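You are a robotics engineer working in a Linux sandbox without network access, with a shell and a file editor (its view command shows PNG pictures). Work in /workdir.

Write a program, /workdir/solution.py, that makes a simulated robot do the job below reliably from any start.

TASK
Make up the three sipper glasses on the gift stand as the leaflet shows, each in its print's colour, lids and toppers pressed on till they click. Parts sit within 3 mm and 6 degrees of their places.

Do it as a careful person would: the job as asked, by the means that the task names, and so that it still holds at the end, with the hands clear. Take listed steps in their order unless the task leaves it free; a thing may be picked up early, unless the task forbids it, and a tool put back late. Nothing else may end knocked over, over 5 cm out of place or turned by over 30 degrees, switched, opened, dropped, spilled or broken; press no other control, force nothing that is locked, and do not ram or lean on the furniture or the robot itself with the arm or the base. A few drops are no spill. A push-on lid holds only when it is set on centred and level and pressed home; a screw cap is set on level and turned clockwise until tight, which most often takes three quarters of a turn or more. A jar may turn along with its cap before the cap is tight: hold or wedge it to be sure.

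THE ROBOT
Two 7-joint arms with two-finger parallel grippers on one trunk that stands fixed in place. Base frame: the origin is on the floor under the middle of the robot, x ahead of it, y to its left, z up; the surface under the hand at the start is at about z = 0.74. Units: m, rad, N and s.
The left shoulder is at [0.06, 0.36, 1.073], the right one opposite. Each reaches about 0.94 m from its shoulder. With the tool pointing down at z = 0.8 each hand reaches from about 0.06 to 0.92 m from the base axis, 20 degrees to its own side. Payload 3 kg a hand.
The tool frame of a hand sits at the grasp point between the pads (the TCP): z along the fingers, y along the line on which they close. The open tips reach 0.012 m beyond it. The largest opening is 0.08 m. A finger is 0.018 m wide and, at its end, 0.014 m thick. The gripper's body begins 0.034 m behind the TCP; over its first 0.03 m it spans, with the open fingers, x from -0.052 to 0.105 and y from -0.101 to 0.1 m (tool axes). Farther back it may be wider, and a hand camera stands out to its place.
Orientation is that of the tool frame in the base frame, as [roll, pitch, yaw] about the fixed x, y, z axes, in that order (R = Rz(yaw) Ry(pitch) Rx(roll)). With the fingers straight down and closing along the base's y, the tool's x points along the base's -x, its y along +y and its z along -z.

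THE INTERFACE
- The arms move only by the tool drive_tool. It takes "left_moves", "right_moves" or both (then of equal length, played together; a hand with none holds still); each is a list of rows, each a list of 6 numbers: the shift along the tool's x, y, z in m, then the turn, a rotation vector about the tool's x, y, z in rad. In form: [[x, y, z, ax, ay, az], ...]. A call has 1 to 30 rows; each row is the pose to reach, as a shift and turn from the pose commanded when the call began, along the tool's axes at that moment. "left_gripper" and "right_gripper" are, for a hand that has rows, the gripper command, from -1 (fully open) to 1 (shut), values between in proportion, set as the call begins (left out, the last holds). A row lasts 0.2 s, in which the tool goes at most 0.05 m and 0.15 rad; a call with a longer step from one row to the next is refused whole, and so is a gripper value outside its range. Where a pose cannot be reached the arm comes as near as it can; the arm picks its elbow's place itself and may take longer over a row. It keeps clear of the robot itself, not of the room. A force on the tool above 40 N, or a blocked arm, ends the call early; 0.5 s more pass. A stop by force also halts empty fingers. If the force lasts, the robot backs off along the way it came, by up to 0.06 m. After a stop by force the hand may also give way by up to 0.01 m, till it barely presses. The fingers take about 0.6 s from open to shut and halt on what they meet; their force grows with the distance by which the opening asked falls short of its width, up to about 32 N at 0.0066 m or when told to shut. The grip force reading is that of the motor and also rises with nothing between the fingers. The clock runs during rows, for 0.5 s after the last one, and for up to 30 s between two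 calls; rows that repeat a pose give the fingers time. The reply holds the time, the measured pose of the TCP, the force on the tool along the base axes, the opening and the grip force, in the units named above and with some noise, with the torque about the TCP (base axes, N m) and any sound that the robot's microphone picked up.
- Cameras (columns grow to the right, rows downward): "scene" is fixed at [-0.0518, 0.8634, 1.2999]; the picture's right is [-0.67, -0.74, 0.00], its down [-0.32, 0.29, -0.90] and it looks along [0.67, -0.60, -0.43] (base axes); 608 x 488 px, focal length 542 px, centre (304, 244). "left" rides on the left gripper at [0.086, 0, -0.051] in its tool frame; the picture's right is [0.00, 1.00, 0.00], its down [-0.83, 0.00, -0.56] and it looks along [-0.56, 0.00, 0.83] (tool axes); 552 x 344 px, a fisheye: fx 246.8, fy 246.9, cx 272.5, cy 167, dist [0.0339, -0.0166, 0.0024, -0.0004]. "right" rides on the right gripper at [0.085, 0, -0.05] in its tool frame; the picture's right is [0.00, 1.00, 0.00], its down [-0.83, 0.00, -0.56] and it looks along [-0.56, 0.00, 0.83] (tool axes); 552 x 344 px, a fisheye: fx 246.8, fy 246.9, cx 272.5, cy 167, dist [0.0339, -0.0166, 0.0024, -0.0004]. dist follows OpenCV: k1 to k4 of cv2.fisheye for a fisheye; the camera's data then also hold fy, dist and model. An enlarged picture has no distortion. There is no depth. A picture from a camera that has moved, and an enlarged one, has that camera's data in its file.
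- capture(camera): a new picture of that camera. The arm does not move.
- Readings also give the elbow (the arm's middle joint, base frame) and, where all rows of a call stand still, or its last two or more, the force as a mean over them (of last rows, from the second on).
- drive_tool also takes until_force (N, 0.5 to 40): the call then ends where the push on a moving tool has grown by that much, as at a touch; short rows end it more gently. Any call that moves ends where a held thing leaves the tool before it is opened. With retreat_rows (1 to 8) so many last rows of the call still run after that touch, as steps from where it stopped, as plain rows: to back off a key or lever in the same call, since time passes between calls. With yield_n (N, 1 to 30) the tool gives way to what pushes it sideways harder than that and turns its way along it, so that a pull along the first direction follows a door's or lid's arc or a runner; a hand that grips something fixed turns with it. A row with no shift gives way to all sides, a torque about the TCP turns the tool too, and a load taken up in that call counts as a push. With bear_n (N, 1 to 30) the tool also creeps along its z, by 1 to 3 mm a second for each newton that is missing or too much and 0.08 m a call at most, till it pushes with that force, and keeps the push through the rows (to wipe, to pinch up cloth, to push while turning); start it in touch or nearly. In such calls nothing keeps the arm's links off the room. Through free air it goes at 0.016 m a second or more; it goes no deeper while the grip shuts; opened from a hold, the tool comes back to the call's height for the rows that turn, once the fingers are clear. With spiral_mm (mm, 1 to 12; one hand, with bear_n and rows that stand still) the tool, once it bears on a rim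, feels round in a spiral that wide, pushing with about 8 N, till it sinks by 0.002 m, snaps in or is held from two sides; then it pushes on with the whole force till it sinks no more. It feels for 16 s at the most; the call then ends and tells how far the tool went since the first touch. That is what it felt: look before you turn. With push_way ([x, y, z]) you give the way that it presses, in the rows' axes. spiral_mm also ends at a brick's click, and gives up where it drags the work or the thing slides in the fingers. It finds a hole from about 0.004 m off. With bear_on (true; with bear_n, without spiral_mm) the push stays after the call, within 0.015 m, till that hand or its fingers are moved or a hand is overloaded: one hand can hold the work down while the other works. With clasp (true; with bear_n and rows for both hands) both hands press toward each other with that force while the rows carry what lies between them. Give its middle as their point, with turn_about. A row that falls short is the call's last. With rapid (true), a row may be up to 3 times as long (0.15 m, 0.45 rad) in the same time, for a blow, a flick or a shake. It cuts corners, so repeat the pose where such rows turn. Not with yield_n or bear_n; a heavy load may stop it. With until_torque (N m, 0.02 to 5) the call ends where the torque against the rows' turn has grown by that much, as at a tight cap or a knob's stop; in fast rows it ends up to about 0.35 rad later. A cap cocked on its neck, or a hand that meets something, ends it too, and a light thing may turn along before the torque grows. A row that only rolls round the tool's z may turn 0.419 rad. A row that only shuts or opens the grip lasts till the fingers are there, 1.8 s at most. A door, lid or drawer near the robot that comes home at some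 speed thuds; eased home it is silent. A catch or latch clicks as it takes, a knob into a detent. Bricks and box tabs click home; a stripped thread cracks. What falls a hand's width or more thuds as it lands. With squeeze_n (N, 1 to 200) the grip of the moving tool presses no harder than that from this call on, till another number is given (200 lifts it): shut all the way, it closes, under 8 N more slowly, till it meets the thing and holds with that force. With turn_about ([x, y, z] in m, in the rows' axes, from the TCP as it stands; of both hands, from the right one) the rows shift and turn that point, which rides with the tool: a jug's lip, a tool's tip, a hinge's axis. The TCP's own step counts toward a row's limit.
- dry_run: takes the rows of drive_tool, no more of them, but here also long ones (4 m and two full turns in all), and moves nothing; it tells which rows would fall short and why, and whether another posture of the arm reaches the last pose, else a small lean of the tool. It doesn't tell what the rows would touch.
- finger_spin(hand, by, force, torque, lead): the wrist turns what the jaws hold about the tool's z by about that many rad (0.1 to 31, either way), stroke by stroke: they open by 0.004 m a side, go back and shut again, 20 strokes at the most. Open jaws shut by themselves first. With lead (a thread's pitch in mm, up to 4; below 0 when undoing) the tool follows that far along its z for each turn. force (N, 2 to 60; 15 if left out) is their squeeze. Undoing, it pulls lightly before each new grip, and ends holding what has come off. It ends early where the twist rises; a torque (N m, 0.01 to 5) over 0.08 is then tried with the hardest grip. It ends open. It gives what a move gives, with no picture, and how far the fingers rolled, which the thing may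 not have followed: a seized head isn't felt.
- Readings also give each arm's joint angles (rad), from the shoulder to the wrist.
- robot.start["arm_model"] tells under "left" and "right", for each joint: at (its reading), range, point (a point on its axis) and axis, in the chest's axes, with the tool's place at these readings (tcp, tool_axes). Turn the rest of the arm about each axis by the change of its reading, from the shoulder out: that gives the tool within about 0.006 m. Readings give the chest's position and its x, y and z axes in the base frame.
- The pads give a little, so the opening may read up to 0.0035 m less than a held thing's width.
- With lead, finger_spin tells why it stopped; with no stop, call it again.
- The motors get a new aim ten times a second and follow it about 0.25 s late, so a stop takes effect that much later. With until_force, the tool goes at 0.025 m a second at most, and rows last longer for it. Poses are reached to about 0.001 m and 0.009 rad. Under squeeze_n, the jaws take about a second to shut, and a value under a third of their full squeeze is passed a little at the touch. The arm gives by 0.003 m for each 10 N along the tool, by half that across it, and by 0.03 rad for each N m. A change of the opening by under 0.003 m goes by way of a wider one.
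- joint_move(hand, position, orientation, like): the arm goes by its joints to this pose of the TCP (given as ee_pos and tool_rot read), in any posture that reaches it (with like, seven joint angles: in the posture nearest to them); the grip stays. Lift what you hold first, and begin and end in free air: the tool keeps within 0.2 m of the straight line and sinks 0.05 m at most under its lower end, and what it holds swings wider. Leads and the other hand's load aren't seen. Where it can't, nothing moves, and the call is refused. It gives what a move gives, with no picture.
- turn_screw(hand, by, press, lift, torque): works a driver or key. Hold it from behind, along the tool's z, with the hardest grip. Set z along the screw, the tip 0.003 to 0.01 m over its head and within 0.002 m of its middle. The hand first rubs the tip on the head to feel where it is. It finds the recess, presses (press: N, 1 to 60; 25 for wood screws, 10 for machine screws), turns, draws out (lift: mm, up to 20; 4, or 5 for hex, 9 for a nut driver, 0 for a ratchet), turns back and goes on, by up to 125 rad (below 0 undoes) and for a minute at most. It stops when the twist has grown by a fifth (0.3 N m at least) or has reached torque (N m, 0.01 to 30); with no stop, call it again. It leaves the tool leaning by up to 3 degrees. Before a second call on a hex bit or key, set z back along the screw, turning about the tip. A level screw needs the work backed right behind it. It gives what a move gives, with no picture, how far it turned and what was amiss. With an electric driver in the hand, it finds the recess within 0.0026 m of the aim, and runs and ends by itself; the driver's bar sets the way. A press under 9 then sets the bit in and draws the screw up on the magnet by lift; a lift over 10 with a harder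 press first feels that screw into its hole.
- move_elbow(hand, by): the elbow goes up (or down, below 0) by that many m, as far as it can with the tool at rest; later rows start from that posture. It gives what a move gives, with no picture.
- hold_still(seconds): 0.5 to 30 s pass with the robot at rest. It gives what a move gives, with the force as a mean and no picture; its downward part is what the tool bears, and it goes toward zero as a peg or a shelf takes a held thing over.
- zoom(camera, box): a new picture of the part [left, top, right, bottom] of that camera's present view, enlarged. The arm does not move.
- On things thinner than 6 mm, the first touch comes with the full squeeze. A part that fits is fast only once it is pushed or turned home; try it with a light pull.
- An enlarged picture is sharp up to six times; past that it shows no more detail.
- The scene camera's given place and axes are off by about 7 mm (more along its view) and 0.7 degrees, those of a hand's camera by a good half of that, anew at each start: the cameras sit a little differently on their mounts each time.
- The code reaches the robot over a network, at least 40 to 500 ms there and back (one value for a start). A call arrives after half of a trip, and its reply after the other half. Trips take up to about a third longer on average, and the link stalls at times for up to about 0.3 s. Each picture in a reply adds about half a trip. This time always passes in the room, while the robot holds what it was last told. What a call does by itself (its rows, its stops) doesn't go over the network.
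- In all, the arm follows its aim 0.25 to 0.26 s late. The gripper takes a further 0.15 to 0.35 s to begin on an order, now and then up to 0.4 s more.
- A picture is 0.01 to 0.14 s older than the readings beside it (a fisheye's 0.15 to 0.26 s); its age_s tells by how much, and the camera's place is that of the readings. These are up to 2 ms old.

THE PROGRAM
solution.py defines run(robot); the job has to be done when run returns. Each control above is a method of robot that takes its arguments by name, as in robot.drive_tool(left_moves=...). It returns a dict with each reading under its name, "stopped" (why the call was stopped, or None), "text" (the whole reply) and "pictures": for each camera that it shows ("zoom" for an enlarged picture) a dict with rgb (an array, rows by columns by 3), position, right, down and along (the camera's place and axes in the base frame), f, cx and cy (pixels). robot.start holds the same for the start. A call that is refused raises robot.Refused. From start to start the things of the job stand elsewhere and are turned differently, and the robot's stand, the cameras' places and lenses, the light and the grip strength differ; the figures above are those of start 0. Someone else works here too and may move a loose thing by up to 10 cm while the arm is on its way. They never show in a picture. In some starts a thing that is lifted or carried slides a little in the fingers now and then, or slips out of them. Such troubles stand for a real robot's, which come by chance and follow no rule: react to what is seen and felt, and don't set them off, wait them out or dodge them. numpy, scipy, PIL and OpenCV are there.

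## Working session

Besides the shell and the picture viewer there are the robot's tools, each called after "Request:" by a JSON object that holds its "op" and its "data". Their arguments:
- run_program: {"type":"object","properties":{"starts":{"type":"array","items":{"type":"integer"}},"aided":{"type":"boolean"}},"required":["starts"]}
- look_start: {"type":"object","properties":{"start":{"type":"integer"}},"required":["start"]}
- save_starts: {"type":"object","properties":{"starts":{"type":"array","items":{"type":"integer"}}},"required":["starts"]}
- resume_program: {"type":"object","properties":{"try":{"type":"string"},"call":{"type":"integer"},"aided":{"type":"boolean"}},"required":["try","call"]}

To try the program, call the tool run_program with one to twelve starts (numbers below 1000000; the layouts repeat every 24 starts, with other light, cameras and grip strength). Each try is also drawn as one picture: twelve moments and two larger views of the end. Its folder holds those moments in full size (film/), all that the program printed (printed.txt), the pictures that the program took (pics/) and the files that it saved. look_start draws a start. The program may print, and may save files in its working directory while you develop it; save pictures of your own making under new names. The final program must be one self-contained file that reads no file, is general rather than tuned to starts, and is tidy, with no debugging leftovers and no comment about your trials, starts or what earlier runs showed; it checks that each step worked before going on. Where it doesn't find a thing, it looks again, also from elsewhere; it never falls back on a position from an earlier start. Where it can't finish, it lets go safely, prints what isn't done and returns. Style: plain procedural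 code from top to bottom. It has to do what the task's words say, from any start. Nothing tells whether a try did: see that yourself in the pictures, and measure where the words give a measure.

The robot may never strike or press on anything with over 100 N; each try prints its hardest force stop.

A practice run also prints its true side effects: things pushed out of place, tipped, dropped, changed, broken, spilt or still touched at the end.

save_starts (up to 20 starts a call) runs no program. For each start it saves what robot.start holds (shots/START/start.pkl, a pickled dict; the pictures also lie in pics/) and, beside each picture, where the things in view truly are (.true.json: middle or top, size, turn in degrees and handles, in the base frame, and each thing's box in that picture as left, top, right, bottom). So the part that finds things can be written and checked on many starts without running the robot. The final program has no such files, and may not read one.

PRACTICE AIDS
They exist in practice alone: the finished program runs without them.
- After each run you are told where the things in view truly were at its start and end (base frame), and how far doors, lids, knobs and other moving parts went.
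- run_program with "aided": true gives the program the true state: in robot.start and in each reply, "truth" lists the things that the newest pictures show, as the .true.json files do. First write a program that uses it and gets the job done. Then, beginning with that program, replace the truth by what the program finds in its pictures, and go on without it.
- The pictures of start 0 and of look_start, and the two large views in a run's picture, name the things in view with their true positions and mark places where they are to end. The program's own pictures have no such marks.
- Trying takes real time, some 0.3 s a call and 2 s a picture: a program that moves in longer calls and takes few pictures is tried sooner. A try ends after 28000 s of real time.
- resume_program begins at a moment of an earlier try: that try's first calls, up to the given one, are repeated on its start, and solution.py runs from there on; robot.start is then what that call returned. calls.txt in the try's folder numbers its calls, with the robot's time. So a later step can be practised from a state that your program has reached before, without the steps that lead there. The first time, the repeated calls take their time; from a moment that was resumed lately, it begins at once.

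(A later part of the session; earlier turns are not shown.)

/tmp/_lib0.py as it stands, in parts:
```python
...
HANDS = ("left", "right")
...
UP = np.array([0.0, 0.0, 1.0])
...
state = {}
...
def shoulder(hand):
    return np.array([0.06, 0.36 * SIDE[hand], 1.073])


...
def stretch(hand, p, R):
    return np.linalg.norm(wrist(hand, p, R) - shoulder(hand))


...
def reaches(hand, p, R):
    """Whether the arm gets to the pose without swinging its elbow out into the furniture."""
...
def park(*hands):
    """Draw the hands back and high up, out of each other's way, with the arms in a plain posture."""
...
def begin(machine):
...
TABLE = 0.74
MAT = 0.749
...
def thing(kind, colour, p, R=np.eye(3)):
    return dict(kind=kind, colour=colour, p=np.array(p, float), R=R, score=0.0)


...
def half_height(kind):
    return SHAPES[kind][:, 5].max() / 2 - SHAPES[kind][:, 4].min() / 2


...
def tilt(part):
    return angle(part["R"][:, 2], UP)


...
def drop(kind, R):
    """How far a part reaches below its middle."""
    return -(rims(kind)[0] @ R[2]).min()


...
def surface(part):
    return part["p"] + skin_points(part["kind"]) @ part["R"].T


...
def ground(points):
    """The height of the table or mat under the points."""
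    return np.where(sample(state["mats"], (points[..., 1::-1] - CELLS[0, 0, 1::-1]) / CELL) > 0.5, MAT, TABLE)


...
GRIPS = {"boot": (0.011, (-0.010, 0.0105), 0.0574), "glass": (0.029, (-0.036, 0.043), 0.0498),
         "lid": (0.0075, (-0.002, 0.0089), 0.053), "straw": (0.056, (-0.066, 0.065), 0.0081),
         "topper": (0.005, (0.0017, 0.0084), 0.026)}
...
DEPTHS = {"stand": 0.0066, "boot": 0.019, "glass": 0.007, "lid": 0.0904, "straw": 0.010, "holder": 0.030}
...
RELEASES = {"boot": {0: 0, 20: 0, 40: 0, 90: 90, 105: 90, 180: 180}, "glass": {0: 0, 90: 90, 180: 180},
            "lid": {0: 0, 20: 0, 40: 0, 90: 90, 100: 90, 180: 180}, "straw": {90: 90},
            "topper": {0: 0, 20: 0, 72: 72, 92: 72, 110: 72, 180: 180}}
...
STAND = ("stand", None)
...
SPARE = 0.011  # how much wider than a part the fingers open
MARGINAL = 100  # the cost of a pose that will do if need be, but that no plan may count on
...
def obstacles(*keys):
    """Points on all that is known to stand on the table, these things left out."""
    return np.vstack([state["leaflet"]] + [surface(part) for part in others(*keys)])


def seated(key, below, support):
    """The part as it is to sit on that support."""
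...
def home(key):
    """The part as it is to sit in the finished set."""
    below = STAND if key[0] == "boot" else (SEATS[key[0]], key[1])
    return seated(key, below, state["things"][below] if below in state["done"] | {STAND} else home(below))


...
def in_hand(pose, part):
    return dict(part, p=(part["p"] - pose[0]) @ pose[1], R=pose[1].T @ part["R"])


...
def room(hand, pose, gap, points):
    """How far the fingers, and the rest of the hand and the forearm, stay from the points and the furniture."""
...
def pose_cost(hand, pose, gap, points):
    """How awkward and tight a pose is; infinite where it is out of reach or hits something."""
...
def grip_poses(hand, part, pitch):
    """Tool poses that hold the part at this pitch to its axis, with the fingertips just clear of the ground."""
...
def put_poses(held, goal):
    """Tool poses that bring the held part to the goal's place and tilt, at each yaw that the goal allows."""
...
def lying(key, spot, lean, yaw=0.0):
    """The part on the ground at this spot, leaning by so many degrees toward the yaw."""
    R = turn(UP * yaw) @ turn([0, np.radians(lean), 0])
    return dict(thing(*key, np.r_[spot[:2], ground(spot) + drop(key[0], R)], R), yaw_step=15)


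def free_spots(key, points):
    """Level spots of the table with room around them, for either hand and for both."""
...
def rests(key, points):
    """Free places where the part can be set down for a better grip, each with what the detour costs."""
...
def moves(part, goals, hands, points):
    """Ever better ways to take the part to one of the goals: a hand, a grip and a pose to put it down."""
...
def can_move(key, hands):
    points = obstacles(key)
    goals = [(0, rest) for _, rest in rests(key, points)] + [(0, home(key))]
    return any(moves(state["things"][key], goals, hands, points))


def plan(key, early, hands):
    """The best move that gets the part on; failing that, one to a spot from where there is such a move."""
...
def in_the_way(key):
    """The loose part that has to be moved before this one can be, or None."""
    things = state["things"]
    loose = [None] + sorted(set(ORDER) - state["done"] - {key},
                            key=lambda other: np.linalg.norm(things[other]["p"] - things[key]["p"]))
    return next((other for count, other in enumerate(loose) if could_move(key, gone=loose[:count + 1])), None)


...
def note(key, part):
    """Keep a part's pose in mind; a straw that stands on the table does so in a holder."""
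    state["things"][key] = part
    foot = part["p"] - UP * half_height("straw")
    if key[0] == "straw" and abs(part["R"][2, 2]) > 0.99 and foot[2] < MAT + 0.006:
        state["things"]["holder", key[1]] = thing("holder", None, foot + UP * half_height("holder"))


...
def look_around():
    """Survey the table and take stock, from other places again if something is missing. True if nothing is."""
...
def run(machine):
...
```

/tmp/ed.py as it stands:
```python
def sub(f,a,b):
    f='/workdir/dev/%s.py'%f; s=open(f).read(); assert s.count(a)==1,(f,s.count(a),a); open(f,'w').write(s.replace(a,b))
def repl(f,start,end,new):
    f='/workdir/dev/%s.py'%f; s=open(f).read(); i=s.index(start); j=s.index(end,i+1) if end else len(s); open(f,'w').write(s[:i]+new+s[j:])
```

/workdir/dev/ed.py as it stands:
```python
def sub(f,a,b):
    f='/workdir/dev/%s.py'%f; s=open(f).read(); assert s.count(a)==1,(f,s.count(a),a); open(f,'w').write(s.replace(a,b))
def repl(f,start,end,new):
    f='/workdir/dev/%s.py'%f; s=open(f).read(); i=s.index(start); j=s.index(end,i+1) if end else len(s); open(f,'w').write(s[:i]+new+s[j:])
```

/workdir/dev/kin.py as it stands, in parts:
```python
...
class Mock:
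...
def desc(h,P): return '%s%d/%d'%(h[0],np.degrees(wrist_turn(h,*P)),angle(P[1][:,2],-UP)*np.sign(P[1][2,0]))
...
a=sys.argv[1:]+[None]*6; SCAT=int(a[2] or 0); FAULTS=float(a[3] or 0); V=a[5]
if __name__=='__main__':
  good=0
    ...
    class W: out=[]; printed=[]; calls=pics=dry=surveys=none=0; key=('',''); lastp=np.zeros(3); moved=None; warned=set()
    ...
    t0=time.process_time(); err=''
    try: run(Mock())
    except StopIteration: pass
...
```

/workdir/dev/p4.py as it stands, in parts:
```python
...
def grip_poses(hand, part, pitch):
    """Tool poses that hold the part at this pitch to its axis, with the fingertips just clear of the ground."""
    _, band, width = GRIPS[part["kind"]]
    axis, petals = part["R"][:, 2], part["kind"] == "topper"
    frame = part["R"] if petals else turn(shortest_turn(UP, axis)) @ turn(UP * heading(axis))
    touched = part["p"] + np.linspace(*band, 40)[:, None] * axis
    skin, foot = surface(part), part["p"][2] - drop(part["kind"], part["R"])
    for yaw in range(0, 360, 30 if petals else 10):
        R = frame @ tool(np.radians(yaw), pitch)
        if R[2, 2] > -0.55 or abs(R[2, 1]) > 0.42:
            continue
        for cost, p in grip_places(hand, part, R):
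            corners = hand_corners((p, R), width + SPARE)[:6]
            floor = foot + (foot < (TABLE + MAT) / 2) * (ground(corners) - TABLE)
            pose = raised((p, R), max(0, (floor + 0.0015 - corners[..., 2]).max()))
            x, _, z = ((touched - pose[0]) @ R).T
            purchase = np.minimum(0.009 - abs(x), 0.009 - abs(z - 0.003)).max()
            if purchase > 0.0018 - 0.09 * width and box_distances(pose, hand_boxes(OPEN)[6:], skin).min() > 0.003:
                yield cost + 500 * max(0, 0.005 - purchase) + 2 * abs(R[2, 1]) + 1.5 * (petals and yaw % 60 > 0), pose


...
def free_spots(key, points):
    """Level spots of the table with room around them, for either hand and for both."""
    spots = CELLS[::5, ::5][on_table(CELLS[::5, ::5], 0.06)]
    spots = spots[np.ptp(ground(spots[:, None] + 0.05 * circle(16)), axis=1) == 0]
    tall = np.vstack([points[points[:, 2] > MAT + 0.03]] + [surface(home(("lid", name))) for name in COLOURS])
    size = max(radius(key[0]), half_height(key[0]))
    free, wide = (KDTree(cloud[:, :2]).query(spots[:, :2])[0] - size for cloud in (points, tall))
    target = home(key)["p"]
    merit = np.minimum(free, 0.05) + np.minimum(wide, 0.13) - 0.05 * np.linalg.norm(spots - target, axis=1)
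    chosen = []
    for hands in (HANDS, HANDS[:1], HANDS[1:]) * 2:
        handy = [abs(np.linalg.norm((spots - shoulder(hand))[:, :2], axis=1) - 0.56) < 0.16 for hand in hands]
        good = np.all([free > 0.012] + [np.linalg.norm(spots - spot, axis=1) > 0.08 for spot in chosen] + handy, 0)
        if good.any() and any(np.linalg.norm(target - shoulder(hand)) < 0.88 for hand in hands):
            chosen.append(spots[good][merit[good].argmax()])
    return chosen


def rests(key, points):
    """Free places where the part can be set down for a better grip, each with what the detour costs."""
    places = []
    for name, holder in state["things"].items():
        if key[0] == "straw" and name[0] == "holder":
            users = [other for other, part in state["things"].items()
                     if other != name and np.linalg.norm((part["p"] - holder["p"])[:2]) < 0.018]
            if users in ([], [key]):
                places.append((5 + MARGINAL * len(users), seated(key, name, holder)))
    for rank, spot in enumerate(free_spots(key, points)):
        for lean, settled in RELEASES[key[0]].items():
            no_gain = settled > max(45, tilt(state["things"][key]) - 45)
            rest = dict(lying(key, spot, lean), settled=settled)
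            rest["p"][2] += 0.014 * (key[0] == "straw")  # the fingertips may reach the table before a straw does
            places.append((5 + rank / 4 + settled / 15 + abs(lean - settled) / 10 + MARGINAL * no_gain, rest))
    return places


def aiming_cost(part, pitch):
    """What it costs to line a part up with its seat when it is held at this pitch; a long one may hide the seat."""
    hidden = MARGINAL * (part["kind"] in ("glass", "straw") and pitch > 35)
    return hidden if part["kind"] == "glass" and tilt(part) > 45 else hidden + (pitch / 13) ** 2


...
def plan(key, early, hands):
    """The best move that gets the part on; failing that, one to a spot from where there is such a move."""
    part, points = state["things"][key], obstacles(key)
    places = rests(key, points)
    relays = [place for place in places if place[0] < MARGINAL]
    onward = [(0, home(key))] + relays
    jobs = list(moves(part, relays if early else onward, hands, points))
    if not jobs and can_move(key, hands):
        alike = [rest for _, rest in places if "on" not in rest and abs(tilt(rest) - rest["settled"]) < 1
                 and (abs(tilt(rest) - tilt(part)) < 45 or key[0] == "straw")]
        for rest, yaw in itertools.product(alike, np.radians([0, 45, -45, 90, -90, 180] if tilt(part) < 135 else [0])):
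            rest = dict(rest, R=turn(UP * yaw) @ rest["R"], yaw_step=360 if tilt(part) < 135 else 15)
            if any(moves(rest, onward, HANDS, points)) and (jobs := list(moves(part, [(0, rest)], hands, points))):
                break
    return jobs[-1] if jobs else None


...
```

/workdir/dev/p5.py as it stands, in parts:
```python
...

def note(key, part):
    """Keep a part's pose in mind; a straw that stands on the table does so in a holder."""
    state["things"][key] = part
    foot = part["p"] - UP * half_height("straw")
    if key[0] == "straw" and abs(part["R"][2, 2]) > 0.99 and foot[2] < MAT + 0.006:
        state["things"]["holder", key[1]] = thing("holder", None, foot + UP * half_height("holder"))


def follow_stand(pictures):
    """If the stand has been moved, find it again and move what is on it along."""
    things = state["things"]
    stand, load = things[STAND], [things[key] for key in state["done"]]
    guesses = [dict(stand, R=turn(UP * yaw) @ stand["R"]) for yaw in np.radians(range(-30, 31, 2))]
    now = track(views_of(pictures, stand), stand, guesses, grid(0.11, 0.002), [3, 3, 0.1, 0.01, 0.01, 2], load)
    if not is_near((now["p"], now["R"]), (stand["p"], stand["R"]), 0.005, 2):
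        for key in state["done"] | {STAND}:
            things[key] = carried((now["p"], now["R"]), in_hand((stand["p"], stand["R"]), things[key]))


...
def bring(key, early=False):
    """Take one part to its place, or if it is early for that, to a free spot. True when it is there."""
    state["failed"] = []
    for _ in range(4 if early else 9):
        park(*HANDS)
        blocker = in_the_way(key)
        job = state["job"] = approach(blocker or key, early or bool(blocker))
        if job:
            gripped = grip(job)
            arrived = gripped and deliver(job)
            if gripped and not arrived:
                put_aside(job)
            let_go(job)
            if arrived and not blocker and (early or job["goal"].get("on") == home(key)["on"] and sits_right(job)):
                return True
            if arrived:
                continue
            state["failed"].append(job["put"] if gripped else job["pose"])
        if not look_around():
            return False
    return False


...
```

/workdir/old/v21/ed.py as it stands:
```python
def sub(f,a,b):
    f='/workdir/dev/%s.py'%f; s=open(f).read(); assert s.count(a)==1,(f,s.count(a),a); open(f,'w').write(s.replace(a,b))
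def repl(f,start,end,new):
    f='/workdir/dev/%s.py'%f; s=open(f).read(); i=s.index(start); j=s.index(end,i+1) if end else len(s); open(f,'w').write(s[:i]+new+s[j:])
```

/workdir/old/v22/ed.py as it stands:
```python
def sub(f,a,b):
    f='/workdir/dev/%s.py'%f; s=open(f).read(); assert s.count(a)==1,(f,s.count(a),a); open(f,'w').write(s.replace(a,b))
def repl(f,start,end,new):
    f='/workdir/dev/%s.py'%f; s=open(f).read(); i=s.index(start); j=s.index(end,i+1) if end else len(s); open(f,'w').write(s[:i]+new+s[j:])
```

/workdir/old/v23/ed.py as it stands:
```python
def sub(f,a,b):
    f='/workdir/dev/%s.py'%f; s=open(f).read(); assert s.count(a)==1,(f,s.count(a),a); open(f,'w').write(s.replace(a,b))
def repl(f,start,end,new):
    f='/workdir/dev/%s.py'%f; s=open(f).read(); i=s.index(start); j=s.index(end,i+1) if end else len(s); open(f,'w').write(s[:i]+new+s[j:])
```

```bash
cd /workdir; cat > /tmp/e.py <<'E'
from ed import *
repl('p5','def note(key, part):','def follow_stand','''def note(key, part):
    """Keep a part's pose in mind; a straw that stands on the table does so in a holder."""
    things = state["things"]
    things[key] = part
    foot = part["p"] - UP * half_height("straw")
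    if key[0] == "straw" and abs(part["R"][2, 2]) > 0.99 and foot[2] < MAT + 0.006:
        p = foot + UP * half_height("holder")
        known = [name for name in things if name[0] == "holder" and np.linalg.norm(things[name]["p"] - p) < 0.018]
        things[known[0] if known else ("holder", key[1])] = thing("holder", None, p)


''')
E
./py /tmp/e.py
cat > /tmp/d.py <<'E'
import sys; sys.argv=['x','112','1','1','0','-','v']
src=open('/workdir/dev/kin.py').read().replace("if __name__=='__main__':","if 1:").replace("    try: run(Mock())","    m=Mock(); begin(m); state.update(things={}, done=set(), failed=[], job=None, mats=W.mats); look_around(); park(*HANDS); break\n    try: pass")
exec(src)
key=('boot','purple'); part=state['things'][key]
print(state['table'],part['p'], state['things'][STAND]['p'])
for k,v in state['things'].items():
    if np.linalg.norm(v['p']-part['p'])<.25: print(k,(v['p']-part['p']).round(3),int(tilt(v)))
print('leaf',np.linalg.norm(state['leaflet']-part['p'],axis=1).min())
print(can_move(key,HANDS),in_the_way(key),plan(key,False,HANDS))
pts=obstacles(key); gap=GRIPS['boot'][2]+SPARE
for pitch in (0,-20,20,-40,40):
    c=[(round(pose_cost('left',P,gap,pts),1),desc('left',P),np.round(room('left',P,gap,pts),3)) for _,P in grip_poses('left',part,pitch)]
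    print(pitch,sorted(c,key=lambda x:(x[0],-min(x[2])))[:4])
E
./py /tmp/d.py
```

```text
good 0 of 1
(np.float64(0.4900000000000003), np.float64(1.1800000000000002), np.float64(-0.5059999999999998), np.float64(0.6820000000000013)) [0.5719 0.5545 0.7598] [0.7801 0.1564 0.7515]
('boot', 'purple') [0. 0. 0.] 0
('boot', 'pink') [-0.018 -0.212  0.   ] 0
('boot', 'yellow') [ 0.089 -0.074 -0.001] 0
leaf 0.40839468642416354
False None None
0 [(np.float64(0.0), 'l-42/0', array([0.072, 0.055], dtype=float32)), (np.float64(0.0), 'l-32/0', array([0.064, 0.054], dtype=float32)), (np.float64(0.0), 'l-22/0', array([0.055, 0.054], dtype=float32)), (np.float64(0.0), 'l-12/0', array([0.046, 0.045], dtype=float32))]
-20 [(np.float64(0.5), 'l-102/-20', array([0.051, 0.044])), (np.float64(0.6), 'l-112/-20', array([0.044, 0.044])), (np.float64(0.6), 'l-92/-20', array([0.058, 0.044])), (np.float64(0.7), 'l-1/-20', array([0.041, 0.044]))]
20 [(np.float64(0.2), 'l-62/19', array([0.08 , 0.034], dtype=float32)), (np.float64(0.2), 'l-52/19', array([0.075, 0.033], dtype=float32)), (np.float64(0.2), 'l-22/19', array([0.049, 0.033], dtype=float32)), (np.float64(0.2), 'l-42/19', array([0.067, 0.031], dtype=float32))]
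-40 [(np.float64(103.8), 'l-122/-40', array([0.039, 0.003])), (np.float64(103.9), 'l-132/-40', array([0.037, 0.003])), (np.float64(104.0), 'l-142/-40', array([0.034, 0.003])), (np.float64(104.0), 'l-112/-40', array([0.043, 0.003]))]
40 [(np.float64(0.8), 'l47/40', array([0.037, 0.032])), (np.float64(0.8), 'l37/40', array([0.034, 0.029], dtype=float32)), (np.float64(0.9), 'l57/40', array([0.039, 0.032])), (np.float64(1.2), 'l67/40', array([0.043, 0.032]))]
```

```bash
cd /workdir; cat >> /tmp/d.py <<'E'
print('rests',[(round(c,1),r['p'].round(2),int(tilt(r))) for c,r in rests(key,pts)][:12])
h=home(key); print(h['p'])
c,P=min(((pose_cost('left',P,gap,pts),P) for _,P in grip_poses('left',part,0)),key=lambda x:x[0])
held=in_hand(P,part)
for Q in put_poses(held,h): print(desc('left',Q),round(stretch('left',*Q),3),reaches('left',*Q),np.round(room('left',Q,gap,pts),3),pose_cost('left',Q,gap,pts))
print(len(list(moves(part,[(0,h)],HANDS,pts))))
for k,v in state['things'].items():
    if np.linalg.norm(v['p']-h['p'])<.25: print(k,(v['p']-h['p']).round(3),int(tilt(v)))
E
./py /tmp/d.py | tail -42
```

```text
(np.float64(0.4900000000000003), np.float64(1.1800000000000002), np.float64(-0.5059999999999998), np.float64(0.6820000000000013)) [0.5719 0.5545 0.7598] [0.7801 0.1564 0.7515]
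('boot', 'purple') [0. 0. 0.] 0
('boot', 'pink') [-0.018 -0.212  0.   ] 0
('boot', 'yellow') [ 0.089 -0.074 -0.001] 0
leaf 0.40839468642416354
False None None
0 [(np.float64(0.0), 'l-42/0', array([0.072, 0.055], dtype=float32)), (np.float64(0.0), 'l-32/0', array([0.064, 0.054], dtype=float32)), (np.float64(0.0), 'l-22/0', array([0.055, 0.054], dtype=float32)), (np.float64(0.0), 'l-12/0', array([0.046, 0.045], dtype=float32))]
-20 [(np.float64(0.5), 'l-102/-20', array([0.051, 0.044])), (np.float64(0.6), 'l-112/-20', array([0.044, 0.044])), (np.float64(0.6), 'l-92/-20', array([0.058, 0.044])), (np.float64(0.7), 'l-1/-20', array([0.041, 0.044]))]
20 [(np.float64(0.2), 'l-62/19', array([0.08 , 0.034], dtype=float32)), (np.float64(0.2), 'l-52/19', array([0.075, 0.033], dtype=float32)), (np.float64(0.2), 'l-22/19', array([0.049, 0.033], dtype=float32)), (np.float64(0.2), 'l-42/19', array([0.067, 0.031], dtype=float32))]
-40 [(np.float64(103.8), 'l-122/-40', array([0.039, 0.003])), (np.float64(103.9), 'l-132/-40', array([0.037, 0.003])), (np.float64(104.0), 'l-142/-40', array([0.034, 0.003])), (np.float64(104.0), 'l-112/-40', array([0.043, 0.003]))]
40 [(np.float64(0.8), 'l47/40', array([0.037, 0.032])), (np.float64(0.8), 'l37/40', array([0.034, 0.029], dtype=float32)), (np.float64(0.9), 'l57/40', array([0.039, 0.032])), (np.float64(1.2), 'l67/40', array([0.043, 0.032]))]
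rests []
[0.862  0.1537 0.7622]
l-104/0 0.746 False [0.003 0.014] inf
l-89/0 0.746 False [0.003 0.008] inf
l-74/0 0.746 False [0.003 0.009] inf
l-59/0 0.746 False [0.003 0.008] inf
l-44/0 0.746 False [0.003 0.012] inf
l-29/0 0.746 False [0.003 0.022] inf
l-14/0 0.746 False [0.003 0.037] inf
l0/0 0.746 False [0.003 0.049] inf
l15/0 0.746 False [0.003 0.049] inf
l30/0 0.746 False [0.003 0.049] inf
l45/0 0.746 False [0.003 0.039] inf
l60/0 0.746 False [0.003 0.024] inf
l75/0 0.746 False [0.003 0.014] inf
l90/0 0.746 False [0.003 0.008] inf
l105/0 0.746 False [0.003 0.009] inf
l120/0 0.746 False [0.003 0.008] inf
l-224/0 0.746 False [0.003 0.012] inf
l-209/0 0.746 False [0.003 0.022] inf
l-194/0 0.746 False [0.003 0.022] inf
l-179/0 0.746 False [0.003 0.017] inf
l-164/0 0.746 False [0.003 0.016] inf
l-149/0 0.746 False [0.003 0.017] inf
l-134/0 0.746 False [0.003 0.021] inf
l-119/0 0.746 False [0.003 0.024] inf
0
('stand', None) [-0.082  0.003 -0.011] 0
('lid', 'pink') [-0.101 -0.104 -0.012] 0
('glass', 'pink') [-0.124  0.187  0.021] 0
('glass', 'yellow') [-0.039  0.231  0.03 ] 0
```

```bash
cd /workdir; cat >> /tmp/d.py <<'E'
print('=====')
for pitch in (-10,-20,-30,10,20,30,40):
  c,P=min(((pose_cost('left',P,gap,pts),P) for _,P in grip_poses('left',part,pitch)),key=lambda x:x[0],default=(None,None))
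  if P is None: print(pitch,'nogrip'); continue
  held=in_hand(P,part)
  L=[(desc('left',Q),round(stretch('left',*Q),3),reaches('left',*Q),np.round(room('left',Q,gap,pts),3).tolist(),round(pose_cost('left',Q,gap,pts),1)) for Q in put_poses(held,h) if stretch('left',*Q)<.72]
  print(pitch,round(c,1),*L,sep='\n   ')
E
./py /tmp/d.py | sed -n '/=====/,$p'; grep -a "picked.*boot" runs/023_start12/log.txt
```

```text
=====
-10
   0.0
   ('l-34/-9', np.float64(0.72), False, [0.0020000000949949026, 0.023000000044703484], inf)
   ('l-19/-9', np.float64(0.716), False, [0.0020000000949949026, 0.03700000047683716], inf)
   ('l-4/-9', np.float64(0.714), False, [0.0020000000949949026, 0.04500000178813934], inf)
   ('l10/-9', np.float64(0.715), False, [0.0020000000949949026, 0.04500000178813934], inf)
   ('l25/-9', np.float64(0.717), False, [0.0020000000949949026, 0.04500000178813934], inf)
-20
   0.5
   ('l-49/-19', np.float64(0.708), np.True_, [0.0010000000474974513, 0.017000000923871994], np.float64(104.4))
   ('l-34/-19', np.float64(0.698), np.True_, [0.0010000000474974513, 0.02800000086426735], np.float64(103.3))
   ('l-19/-19', np.float64(0.691), np.True_, [0.0010000000474974513, 0.03500000014901161], np.float64(103.3))
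   ('l-4/-19', np.float64(0.688), np.True_, [0.0010000000474974513, 0.028999999165534973], np.float64(103.2))
   ('l10/-19', np.float64(0.689), np.True_, [0.0010000000474974513, 0.028999999165534973], np.float64(103.2))
   ('l25/-19', np.float64(0.694), np.True_, [0.0010000000474974513, 0.028999999165534973], np.float64(103.3))
   ('l40/-19', np.float64(0.702), np.True_, [0.0010000000474974513, 0.029999999329447746], np.float64(103.5))
   ('l55/-19', np.float64(0.714), np.True_, [0.0010000000474974513, 0.02800000086426735], np.float64(103.9))
-30
   1.0
   ('l-59/-29', np.float64(0.707), np.True_, [0.0010000000474974513, 0.013000000268220901], np.float64(105.6))
   ('l-44/-29', np.float64(0.69), np.True_, [0.0010000000474974513, 0.023000000044703484], np.float64(103.8))
   ('l-29/-29', np.float64(0.678), np.True_, [0.001, 0.026], np.float64(103.2))
   ('l-14/-29', np.float64(0.671), np.True_, [0.0, 0.01600000075995922], inf)
   ('l0/-29', np.float64(0.669), np.True_, [0.0, 0.008999999612569809], inf)
   ('l15/-29', np.float64(0.671), np.True_, [0.0, 0.00800000037997961], inf)
   ('l30/-29', np.float64(0.679), np.True_, [0.0010000000474974513, 0.010999999940395355], np.float64(105.1))
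   ('l45/-29', np.float64(0.691), np.True_, [0.0010000000474974513, 0.008999999612569809], np.float64(105.8))
   ('l60/-29', np.float64(0.709), np.True_, [0.0010000000474974513, 0.007000000216066837], np.float64(106.4))
10
   0.0
   ('l-209/10', np.float64(0.718), False, [0.0020000000949949026, 0.02800000086426735], inf)
   ('l-194/10', np.float64(0.715), False, [0.0020000000949949026, 0.039000000804662704], inf)
   ('l-179/10', np.float64(0.714), False, [0.0020000000949949026, 0.03400000184774399], inf)
   ('l-164/10', np.float64(0.715), False, [0.0020000000949949026, 0.03400000184774399], inf)
   ('l-149/10', np.float64(0.719), False, [0.0020000000949949026, 0.032999999821186066], inf)
20
   0.2
   ('l120/20', np.float64(0.717), False, [0.0010000000474974513, 0.013000000268220901], inf)
   ('l-224/20', np.float64(0.704), False, [0.0010000000474974513, 0.01899999938905239], inf)
   ('l-209/20', np.float64(0.695), False, [0.0010000000474974513, 0.03200000151991844], inf)
   ('l-194/20', np.float64(0.69), np.True_, [0.0010000000474974513, 0.03999999910593033], np.float64(104.6))
   ('l-179/20', np.float64(0.688), np.True_, [0.0010000000474974513, 0.03999999910593033], np.float64(104.3))
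   ('l-164/20', np.float64(0.69), np.True_, [0.0010000000474974513, 0.03999999910593033], np.float64(104.1))
   ('l-149/20', np.float64(0.696), np.True_, [0.0010000000474974513, 0.03999999910593033], np.float64(104.1))
   ('l-134/20', np.float64(0.706), np.True_, [0.0010000000474974513, 0.03999999910593033], np.float64(104.2))
   ('l-119/20', np.float64(0.718), False, [0.0010000000474974513, 0.03400000184774399], inf)
30
   0.4
   ('l115/30', np.float64(0.714), False, [0.0, 0.008999999612569809], inf)
   ('l130/30', np.float64(0.695), False, [0.0010000000474974513, 0.01899999938905239], inf)
   ('l-214/30', np.float64(0.681), False, [0.0, 0.02800000086426735], inf)
   ('l-199/30', np.float64(0.673), np.True_, [0.0010000000474974513, 0.02800000086426735], np.float64(104.6))
   ('l-184/30', np.float64(0.669), np.True_, [0.0010000000474974513, 0.02800000086426735], np.float64(104.3))
   ('l-169/30', np.float64(0.67), np.True_, [0.0010000000474974513, 0.02800000086426735], np.float64(104.2))
   ('l-154/30', np.float64(0.676), np.True_, [0.0, 0.02800000086426735], inf)
   ('l-139/30', np.float64(0.687), np.True_, [0.0010000000474974513, 0.02800000086426735], np.float64(104.4))
   ('l-124/30', np.float64(0.703), np.True_, [0.0, 0.02800000086426735], inf)
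40
   0.8
   ('l120/39', np.float64(0.701), False, [0.0, 0.009999999776482582], inf)
   ('l-224/39', np.float64(0.679), False, [0.0, 0.019999999552965164], inf)
   ('l-209/39', np.float64(0.666), False, [0.0, 0.01600000075995922], inf)
   ('l-194/39', np.float64(0.66), np.True_, [0.0, 0.01600000075995922], inf)
   ('l-179/39', np.float64(0.658), np.True_, [0.0010000000474974513, 0.01600000075995922], np.float64(105.5))
   ('l-164/39', np.float64(0.66), np.True_, [0.0010000000474974513, 0.01600000075995922], np.float64(107.4))
   ('l-149/39', np.float64(0.667), np.True_, [0.0, 0.01600000075995922], inf)
   ('l-134/39', np.float64(0.681), np.True_, [0.0, 0.01600000075995922], inf)
   ('l-119/39', np.float64(0.703), np.True_, [0.0, 0.01600000075995922], inf)
 576  415   picked ('boot', 'purple') left 2/-10 > -13/-9 ('stand', None) gap 0.0566 off [ 0.1  0.7 -0. ] held [-5.1  0.  15.1]
 623  461   picked ('boot', 'pink') left -17/0 > -6/0 ('stand', None) gap 0.0566 off [-0.2  0.2  0.6] held [-0.2  0.  11.6]
 673  508   picked ('boot', 'yellow') left -16/0 > -14/0 ('stand', None) gap 0.0561 off [-0.8 -0.4  0.4] held [-0.5  0.  11.4]
1138  744   picked ('glass', 'purple') left -16/-20 > -7/-19 ('boot', 'purple') gap 0.0498 off [0.1 0.2 0.7] held [10.3  0.  27.9]
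1432  858   picked ('glass', 'pink') left 27/40 > 73/-49 ('boot', 'pink') gap 0.049 off [1.4 0.8 0.9] held [22.7  0.  20.2]
1541  907   picked ('glass', 'yellow') left -15/0 > -21/0 ('boot', 'yellow') gap 0.0496 off [ 1.8 -0.4  0.9] held [ 1.7  0.  29.9]
```

```bash
cd /workdir; cat > /tmp/e.py <<'E'
from ed import *
sub('p4','''    chosen = []
    for hands in''','''    able = {hand for hand in HANDS if np.linalg.norm(target - shoulder(hand)) < 0.88} or set(HANDS)
    chosen = []
    for hands in''')
sub('p4','''        if good.any() and any(np.linalg.norm(target - shoulder(hand)) < 0.88 for hand in hands):''','''        if good.any() and able & set(hands):''')
sub('p4','''    skin, foot = surface(part), part["p"][2] - drop(part["kind"], part["R"])
''','''    skin, foot = surface(part), part["p"][2] - drop(part["kind"], part["R"])
    pocket_rim = foot + (DEPTHS["stand"] + 0.001) * (part["kind"] == "boot" and tilt(part) < 10)
''')
sub('p4','''            floor = foot + (foot < (TABLE + MAT) / 2) * (ground(corners) - TABLE)
''','''            floor = np.maximum(pocket_rim, foot + (foot < (TABLE + MAT) / 2) * (ground(corners) - TABLE))
''')
E
./py /tmp/e.py; (timeout 560 ./py dev/kin.py 100 20 1 0 > /tmp/a.txt & timeout 560 ./py dev/kin.py 120 20 1 0 > /tmp/b.txt & wait); cat /tmp/a.txt /tmp/b.txt
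```

```text
FAIL 110 L10 21s sv1 strawye* t0 l-47/-50>-140/39 R90|strawpu* t0 r-19/0>-14/0 R0h|strawpu* t0 r-13/0>-15/0 R0h|strawpu* t0 r-15/0>-13/0 R0h|strawpu* t0 r-13/0>-15/0 R0h|strawpu* t0 r-15/0>-13/0 R0h|strawpu* t0 r-13/0>-15/0 R0h|strawpu* t0 r-15/0>-13/0 R0h|strawpu* t0 r-13/0>-15/0 R0h  
FAIL 112 L12 10s sv1 bootpu t0 l-20/0>-23/0 R0|bootpu t0 l-16/0>-16/0 R0|bootpu t0 l-16/0>-16/0 R0|bootpu t0 l-16/0>-16/0 R0|bootpu t0 l-13/0>-13/0 R0|bootpu t0 l-12/0>-12/0 R0|bootpu t0 l-16/0>-16/0 R0|bootpu t0 l-15/0>-15/0 R0|bootpu t0 l-12/0>-12/0 R0  
good 18 of 20
FAIL 132 L12 11s sv5 topperpi* t72 NONE[ 0.87 -0.05]|topperpi* t72 NONE[ 0.87 -0.05]|topperpi* t72 NONE[ 0.87 -0.05]|topperpi* t72 NONE[ 0.87 -0.05]|bootpu t0 l-37/-9>-14/-9 R0|bootpu t0 l-21/0>-21/0 R0|bootpu t0 l-21/0>-21/0 R0|bootpu t0 l-21/0>-21/0 R0|bootpu t0 l-18/0>-18/0 R0|bootpu t0 l-18/0>-18/0 R0|bootpu t0 l-17/0>-17/0 R0|bootpu t0 l-16/0>-16/0 R0|bootpu t0 l-16/0>-16/0 R0  
good 19 of 20
```

```bash
cd /workdir; cat > /tmp/e.py <<'E'
from ed import *
sub('p4','''    relays = [place for place in places if place[0] < MARGINAL]
''','''    relays = [(cost, rest) for cost, rest in places if cost < MARGINAL and not (early and "on" in rest)]
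''')
E
./py /tmp/e.py; sed -i 's/np.round(room(.left.,Q,gap,pts),3).tolist()/(1000*np.array(room("left",Q,gap,pts))).round(1)/' /tmp/d.py; ./py /tmp/d.py | sed -n '/=====/,$p' | sed 's/np.float64//g' | head -30
```

```text
=====
-10
   0.0
   ('l-34/-9', (0.72), False, array([ 2.6, 23.1], dtype=float32), inf)
   ('l-19/-9', (0.716), False, array([ 2.7, 37.3], dtype=float32), inf)
   ('l-4/-9', (0.714), False, array([ 2.7, 45.7], dtype=float32), inf)
   ('l10/-9', (0.715), False, array([ 2.6, 45.7], dtype=float32), inf)
   ('l25/-9', (0.717), False, array([ 2.6, 45.7], dtype=float32), inf)
-20
   0.5
   ('l-49/-19', (0.708), np.True_, array([ 2.8, 18.1], dtype=float32), (3.7))
   ('l-34/-19', (0.698), np.True_, array([ 2.5, 28.3], dtype=float32), (2.8))
   ('l-19/-19', (0.691), np.True_, array([ 2.4, 36.7], dtype=float32), (2.7))
   ('l-4/-19', (0.688), np.True_, array([ 2.4, 31. ], dtype=float32), (2.6))
   ('l10/-19', (0.689), np.True_, array([ 2.4, 30.4], dtype=float32), (2.7))
   ('l25/-19', (0.693), np.True_, array([ 2.7, 30.6], dtype=float32), (2.7))
   ('l40/-19', (0.702), np.True_, array([ 2.8, 32. ], dtype=float32), (2.9))
   ('l55/-19', (0.714), np.True_, array([ 2.5, 29.6], dtype=float32), (3.3))
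-30
   0.8
   ('l-59/-29', (0.707), np.True_, array([ 2.5, 13.3], dtype=float32), (4.8))
   ('l-44/-29', (0.689), np.True_, array([ 2.8, 24.4], dtype=float32), (3.0))
   ('l-29/-29', (0.677), np.True_, array([ 2.7, 28.1], dtype=float32), (2.5))
   ('l-14/-29', (0.67), np.True_, array([ 2.4, 17.7], dtype=float32), (3.3))
   ('l0/-29', (0.668), np.True_, array([ 2.4, 11. ], dtype=float32), (4.2))
   ('l15/-29', (0.671), np.True_, array([ 2.4, 10.5], dtype=float32), (4.3))
   ('l30/-29', (0.678), np.True_, array([ 2.5, 13. ], dtype=float32), (4.2))
   ('l45/-29', (0.691), np.True_, array([ 2.8, 10.5], dtype=float32), (4.9))
   ('l60/-29', (0.709), np.True_, array([2.7, 9.5], dtype=float32), (5.4))
10
```

```bash
cd /workdir; cat > /tmp/e.py <<'E'
from ed import *
repl('p4','def rests(key, points):','def aiming_cost','''def rests(key, points):
    """Free places where the part can be set down for a better grip, each with what the detour costs."""
    places, lean_now = [], tilt(state["things"][key])
    again = 5 * state["detours"] * (lean_now < 45)
    for name, holder in state["things"].items():
        if key[0] == "straw" and name[0] == "holder":
            users = [other for other, part in state["things"].items()
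                     if other != name and np.linalg.norm((part["p"] - holder["p"])[:2]) < 0.018]
            if users in ([], [key]):
                places.append((5 + again + MARGINAL * len(users), seated(key, name, holder)))
    for rank, spot in enumerate(free_spots(key, points)):
        for lean, settled in RELEASES[key[0]].items():
            no_gain = settled > max(45, lean_now - 45)
            rest = dict(lying(key, spot, lean), settled=settled)
            rest["p"][2] += 0.014 * (key[0] == "straw")  # the fingertips may reach the table before a straw does
            places.append((5 + again + rank / 4 + settled / 15 + abs(lean - settled) / 10 + MARGINAL * no_gain, rest))
    return places


''')
sub('p5','''    state["failed"] = []
    for _ in range(4 if early else 9):''','''    state.update(failed=[], detours=0)
    for _ in range(4 if early else 9):''')
sub('p5','''            if arrived:
                continue
''','''            if arrived:
                state["detours"] += 1
                continue
''')
sub('p5','failed=[], job=None, mats','failed=[], detours=0, job=None, mats')
E
./py /tmp/e.py; (timeout 570 ./py dev/kin.py 110 3 1 0 > /tmp/a.txt; timeout 500 ./py dev/kin.py 140 20 1 0 >> /tmp/a.txt & timeout 500 ./py dev/kin.py 160 20 1 0 > /tmp/b.txt & wait); cat /tmp/a.txt /tmp/b.txt
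```

```text
good 3 of 3
good 20 of 20
good 20 of 20
```

```bash
cd /workdir; (timeout 280 ./py dev/kin.py 0 10 0 0 > /tmp/a.txt & timeout 280 ./py dev/kin.py 10 10 0 0 > /tmp/b.txt & wait); cut -c1-220 /tmp/a.txt /tmp/b.txt; ./drops "{}"; ./mk dbg; python3 dev/lint.py; mkdir -p old/v24; cp dev/p?.py old/v24/; (nohup nice -n 19 ./py dev/kin.py 200 100 1 1.5 > /tmp/fuzz1.txt 2>&1 &)
```

```text
ok   0 L0 16s sv1 topperpi t70 l47/-23>-9/29 R19  
ok   1 L1 15s sv1 topperpu* t1 l-6/-21>6/-19 R0|topperpi t2 r-12/-18>-17/-19 R0  
ok   2 L2 13s sv1   
ok   3 L3 16s sv1 lidye t0 r-22/0>-13/0 R0|strawye t0 r-16/0>-14/0 R0h|topperpi t1 r-72/1>-22/0 R0  
ok   4 L4 13s sv1   
ok   5 L5 18s sv1 glasspu t90 l-4/22>44/9 R90|glasspu t90 l40/41>-126/-50|topperye t88 r-156/-21>-41/50 R19  
ok   6 L6 18s sv1 lidpu t0 l17/30>29/29 R0  
ok   7 L7 16s sv1 glassye t89 l-70/43>76/-50|topperpi t3 r-10/-19>7/-19 R0|topperye t0 r-3/0>-22/0 R0  
ok   8 L8 15s sv1 topperye* t0 l-158/20>-70/19 R0|bootpu t1 l-196/38>24/40 R0  
ok   9 L9 19s sv1 glasspu t90 l59/10>36/0 R90|glasspu t90 l36/30>-125/-59|glassye t90 l68/0>35/0 R90|glassye t89 r37/35>-107/-59  
good 10 of 10
ok   10 L10 18s sv1 topperpu t179 l-67/39>82/-29 R110|topperpu t72 l-98/-21>83/30 R19  
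ok   11 L11 15s sv1   
ok   12 L12 18s sv1 glasspi t90 l69/0>29/0 R90|glasspi t90 l29/50>0/-40|strawpu* t0 r-98/-50>81/40 R90|strawpu t90 l-13/40>-54/-50|topperpi t1 l-111/28>-84/29 R0  
ok   13 L13 14s sv1 glasspi t90 r-115/40>-93/-49  
ok   14 L14 15s sv1 glasspi t90 l-113/0>-151/0 R90|glasspi t90 l23/35>-127/-59  
ok   15 L15 18s sv1 strawpu* t0 r-117/-50>-45/40 R90|strawpu t90 r-45/40>79/-49  
ok   16 L16 15s sv1   
ok   17 L17 18s sv1 glasspu t90 l81/0>40/0 R90|glasspu t90 l40/40>-91/-49|lidpu t0 r-19/0>-22/0 R0  
ok   18 L18 14s sv1   
ok   19 L19 18s sv1 bootpu t163 l8/-7>51/55 R105|bootpu t90 l-127/20>-97/-29 R39|glasspi t90 l56/0>36/0 R90|glasspi t90 l31/35>63/-59|lidpu t0 r-61/0>13/0 R0  
good 10 of 10
1896 solution.py
unused {'run'}
unused local park {None}
unused local find_stand {'row'}
long [] lines 1738
```

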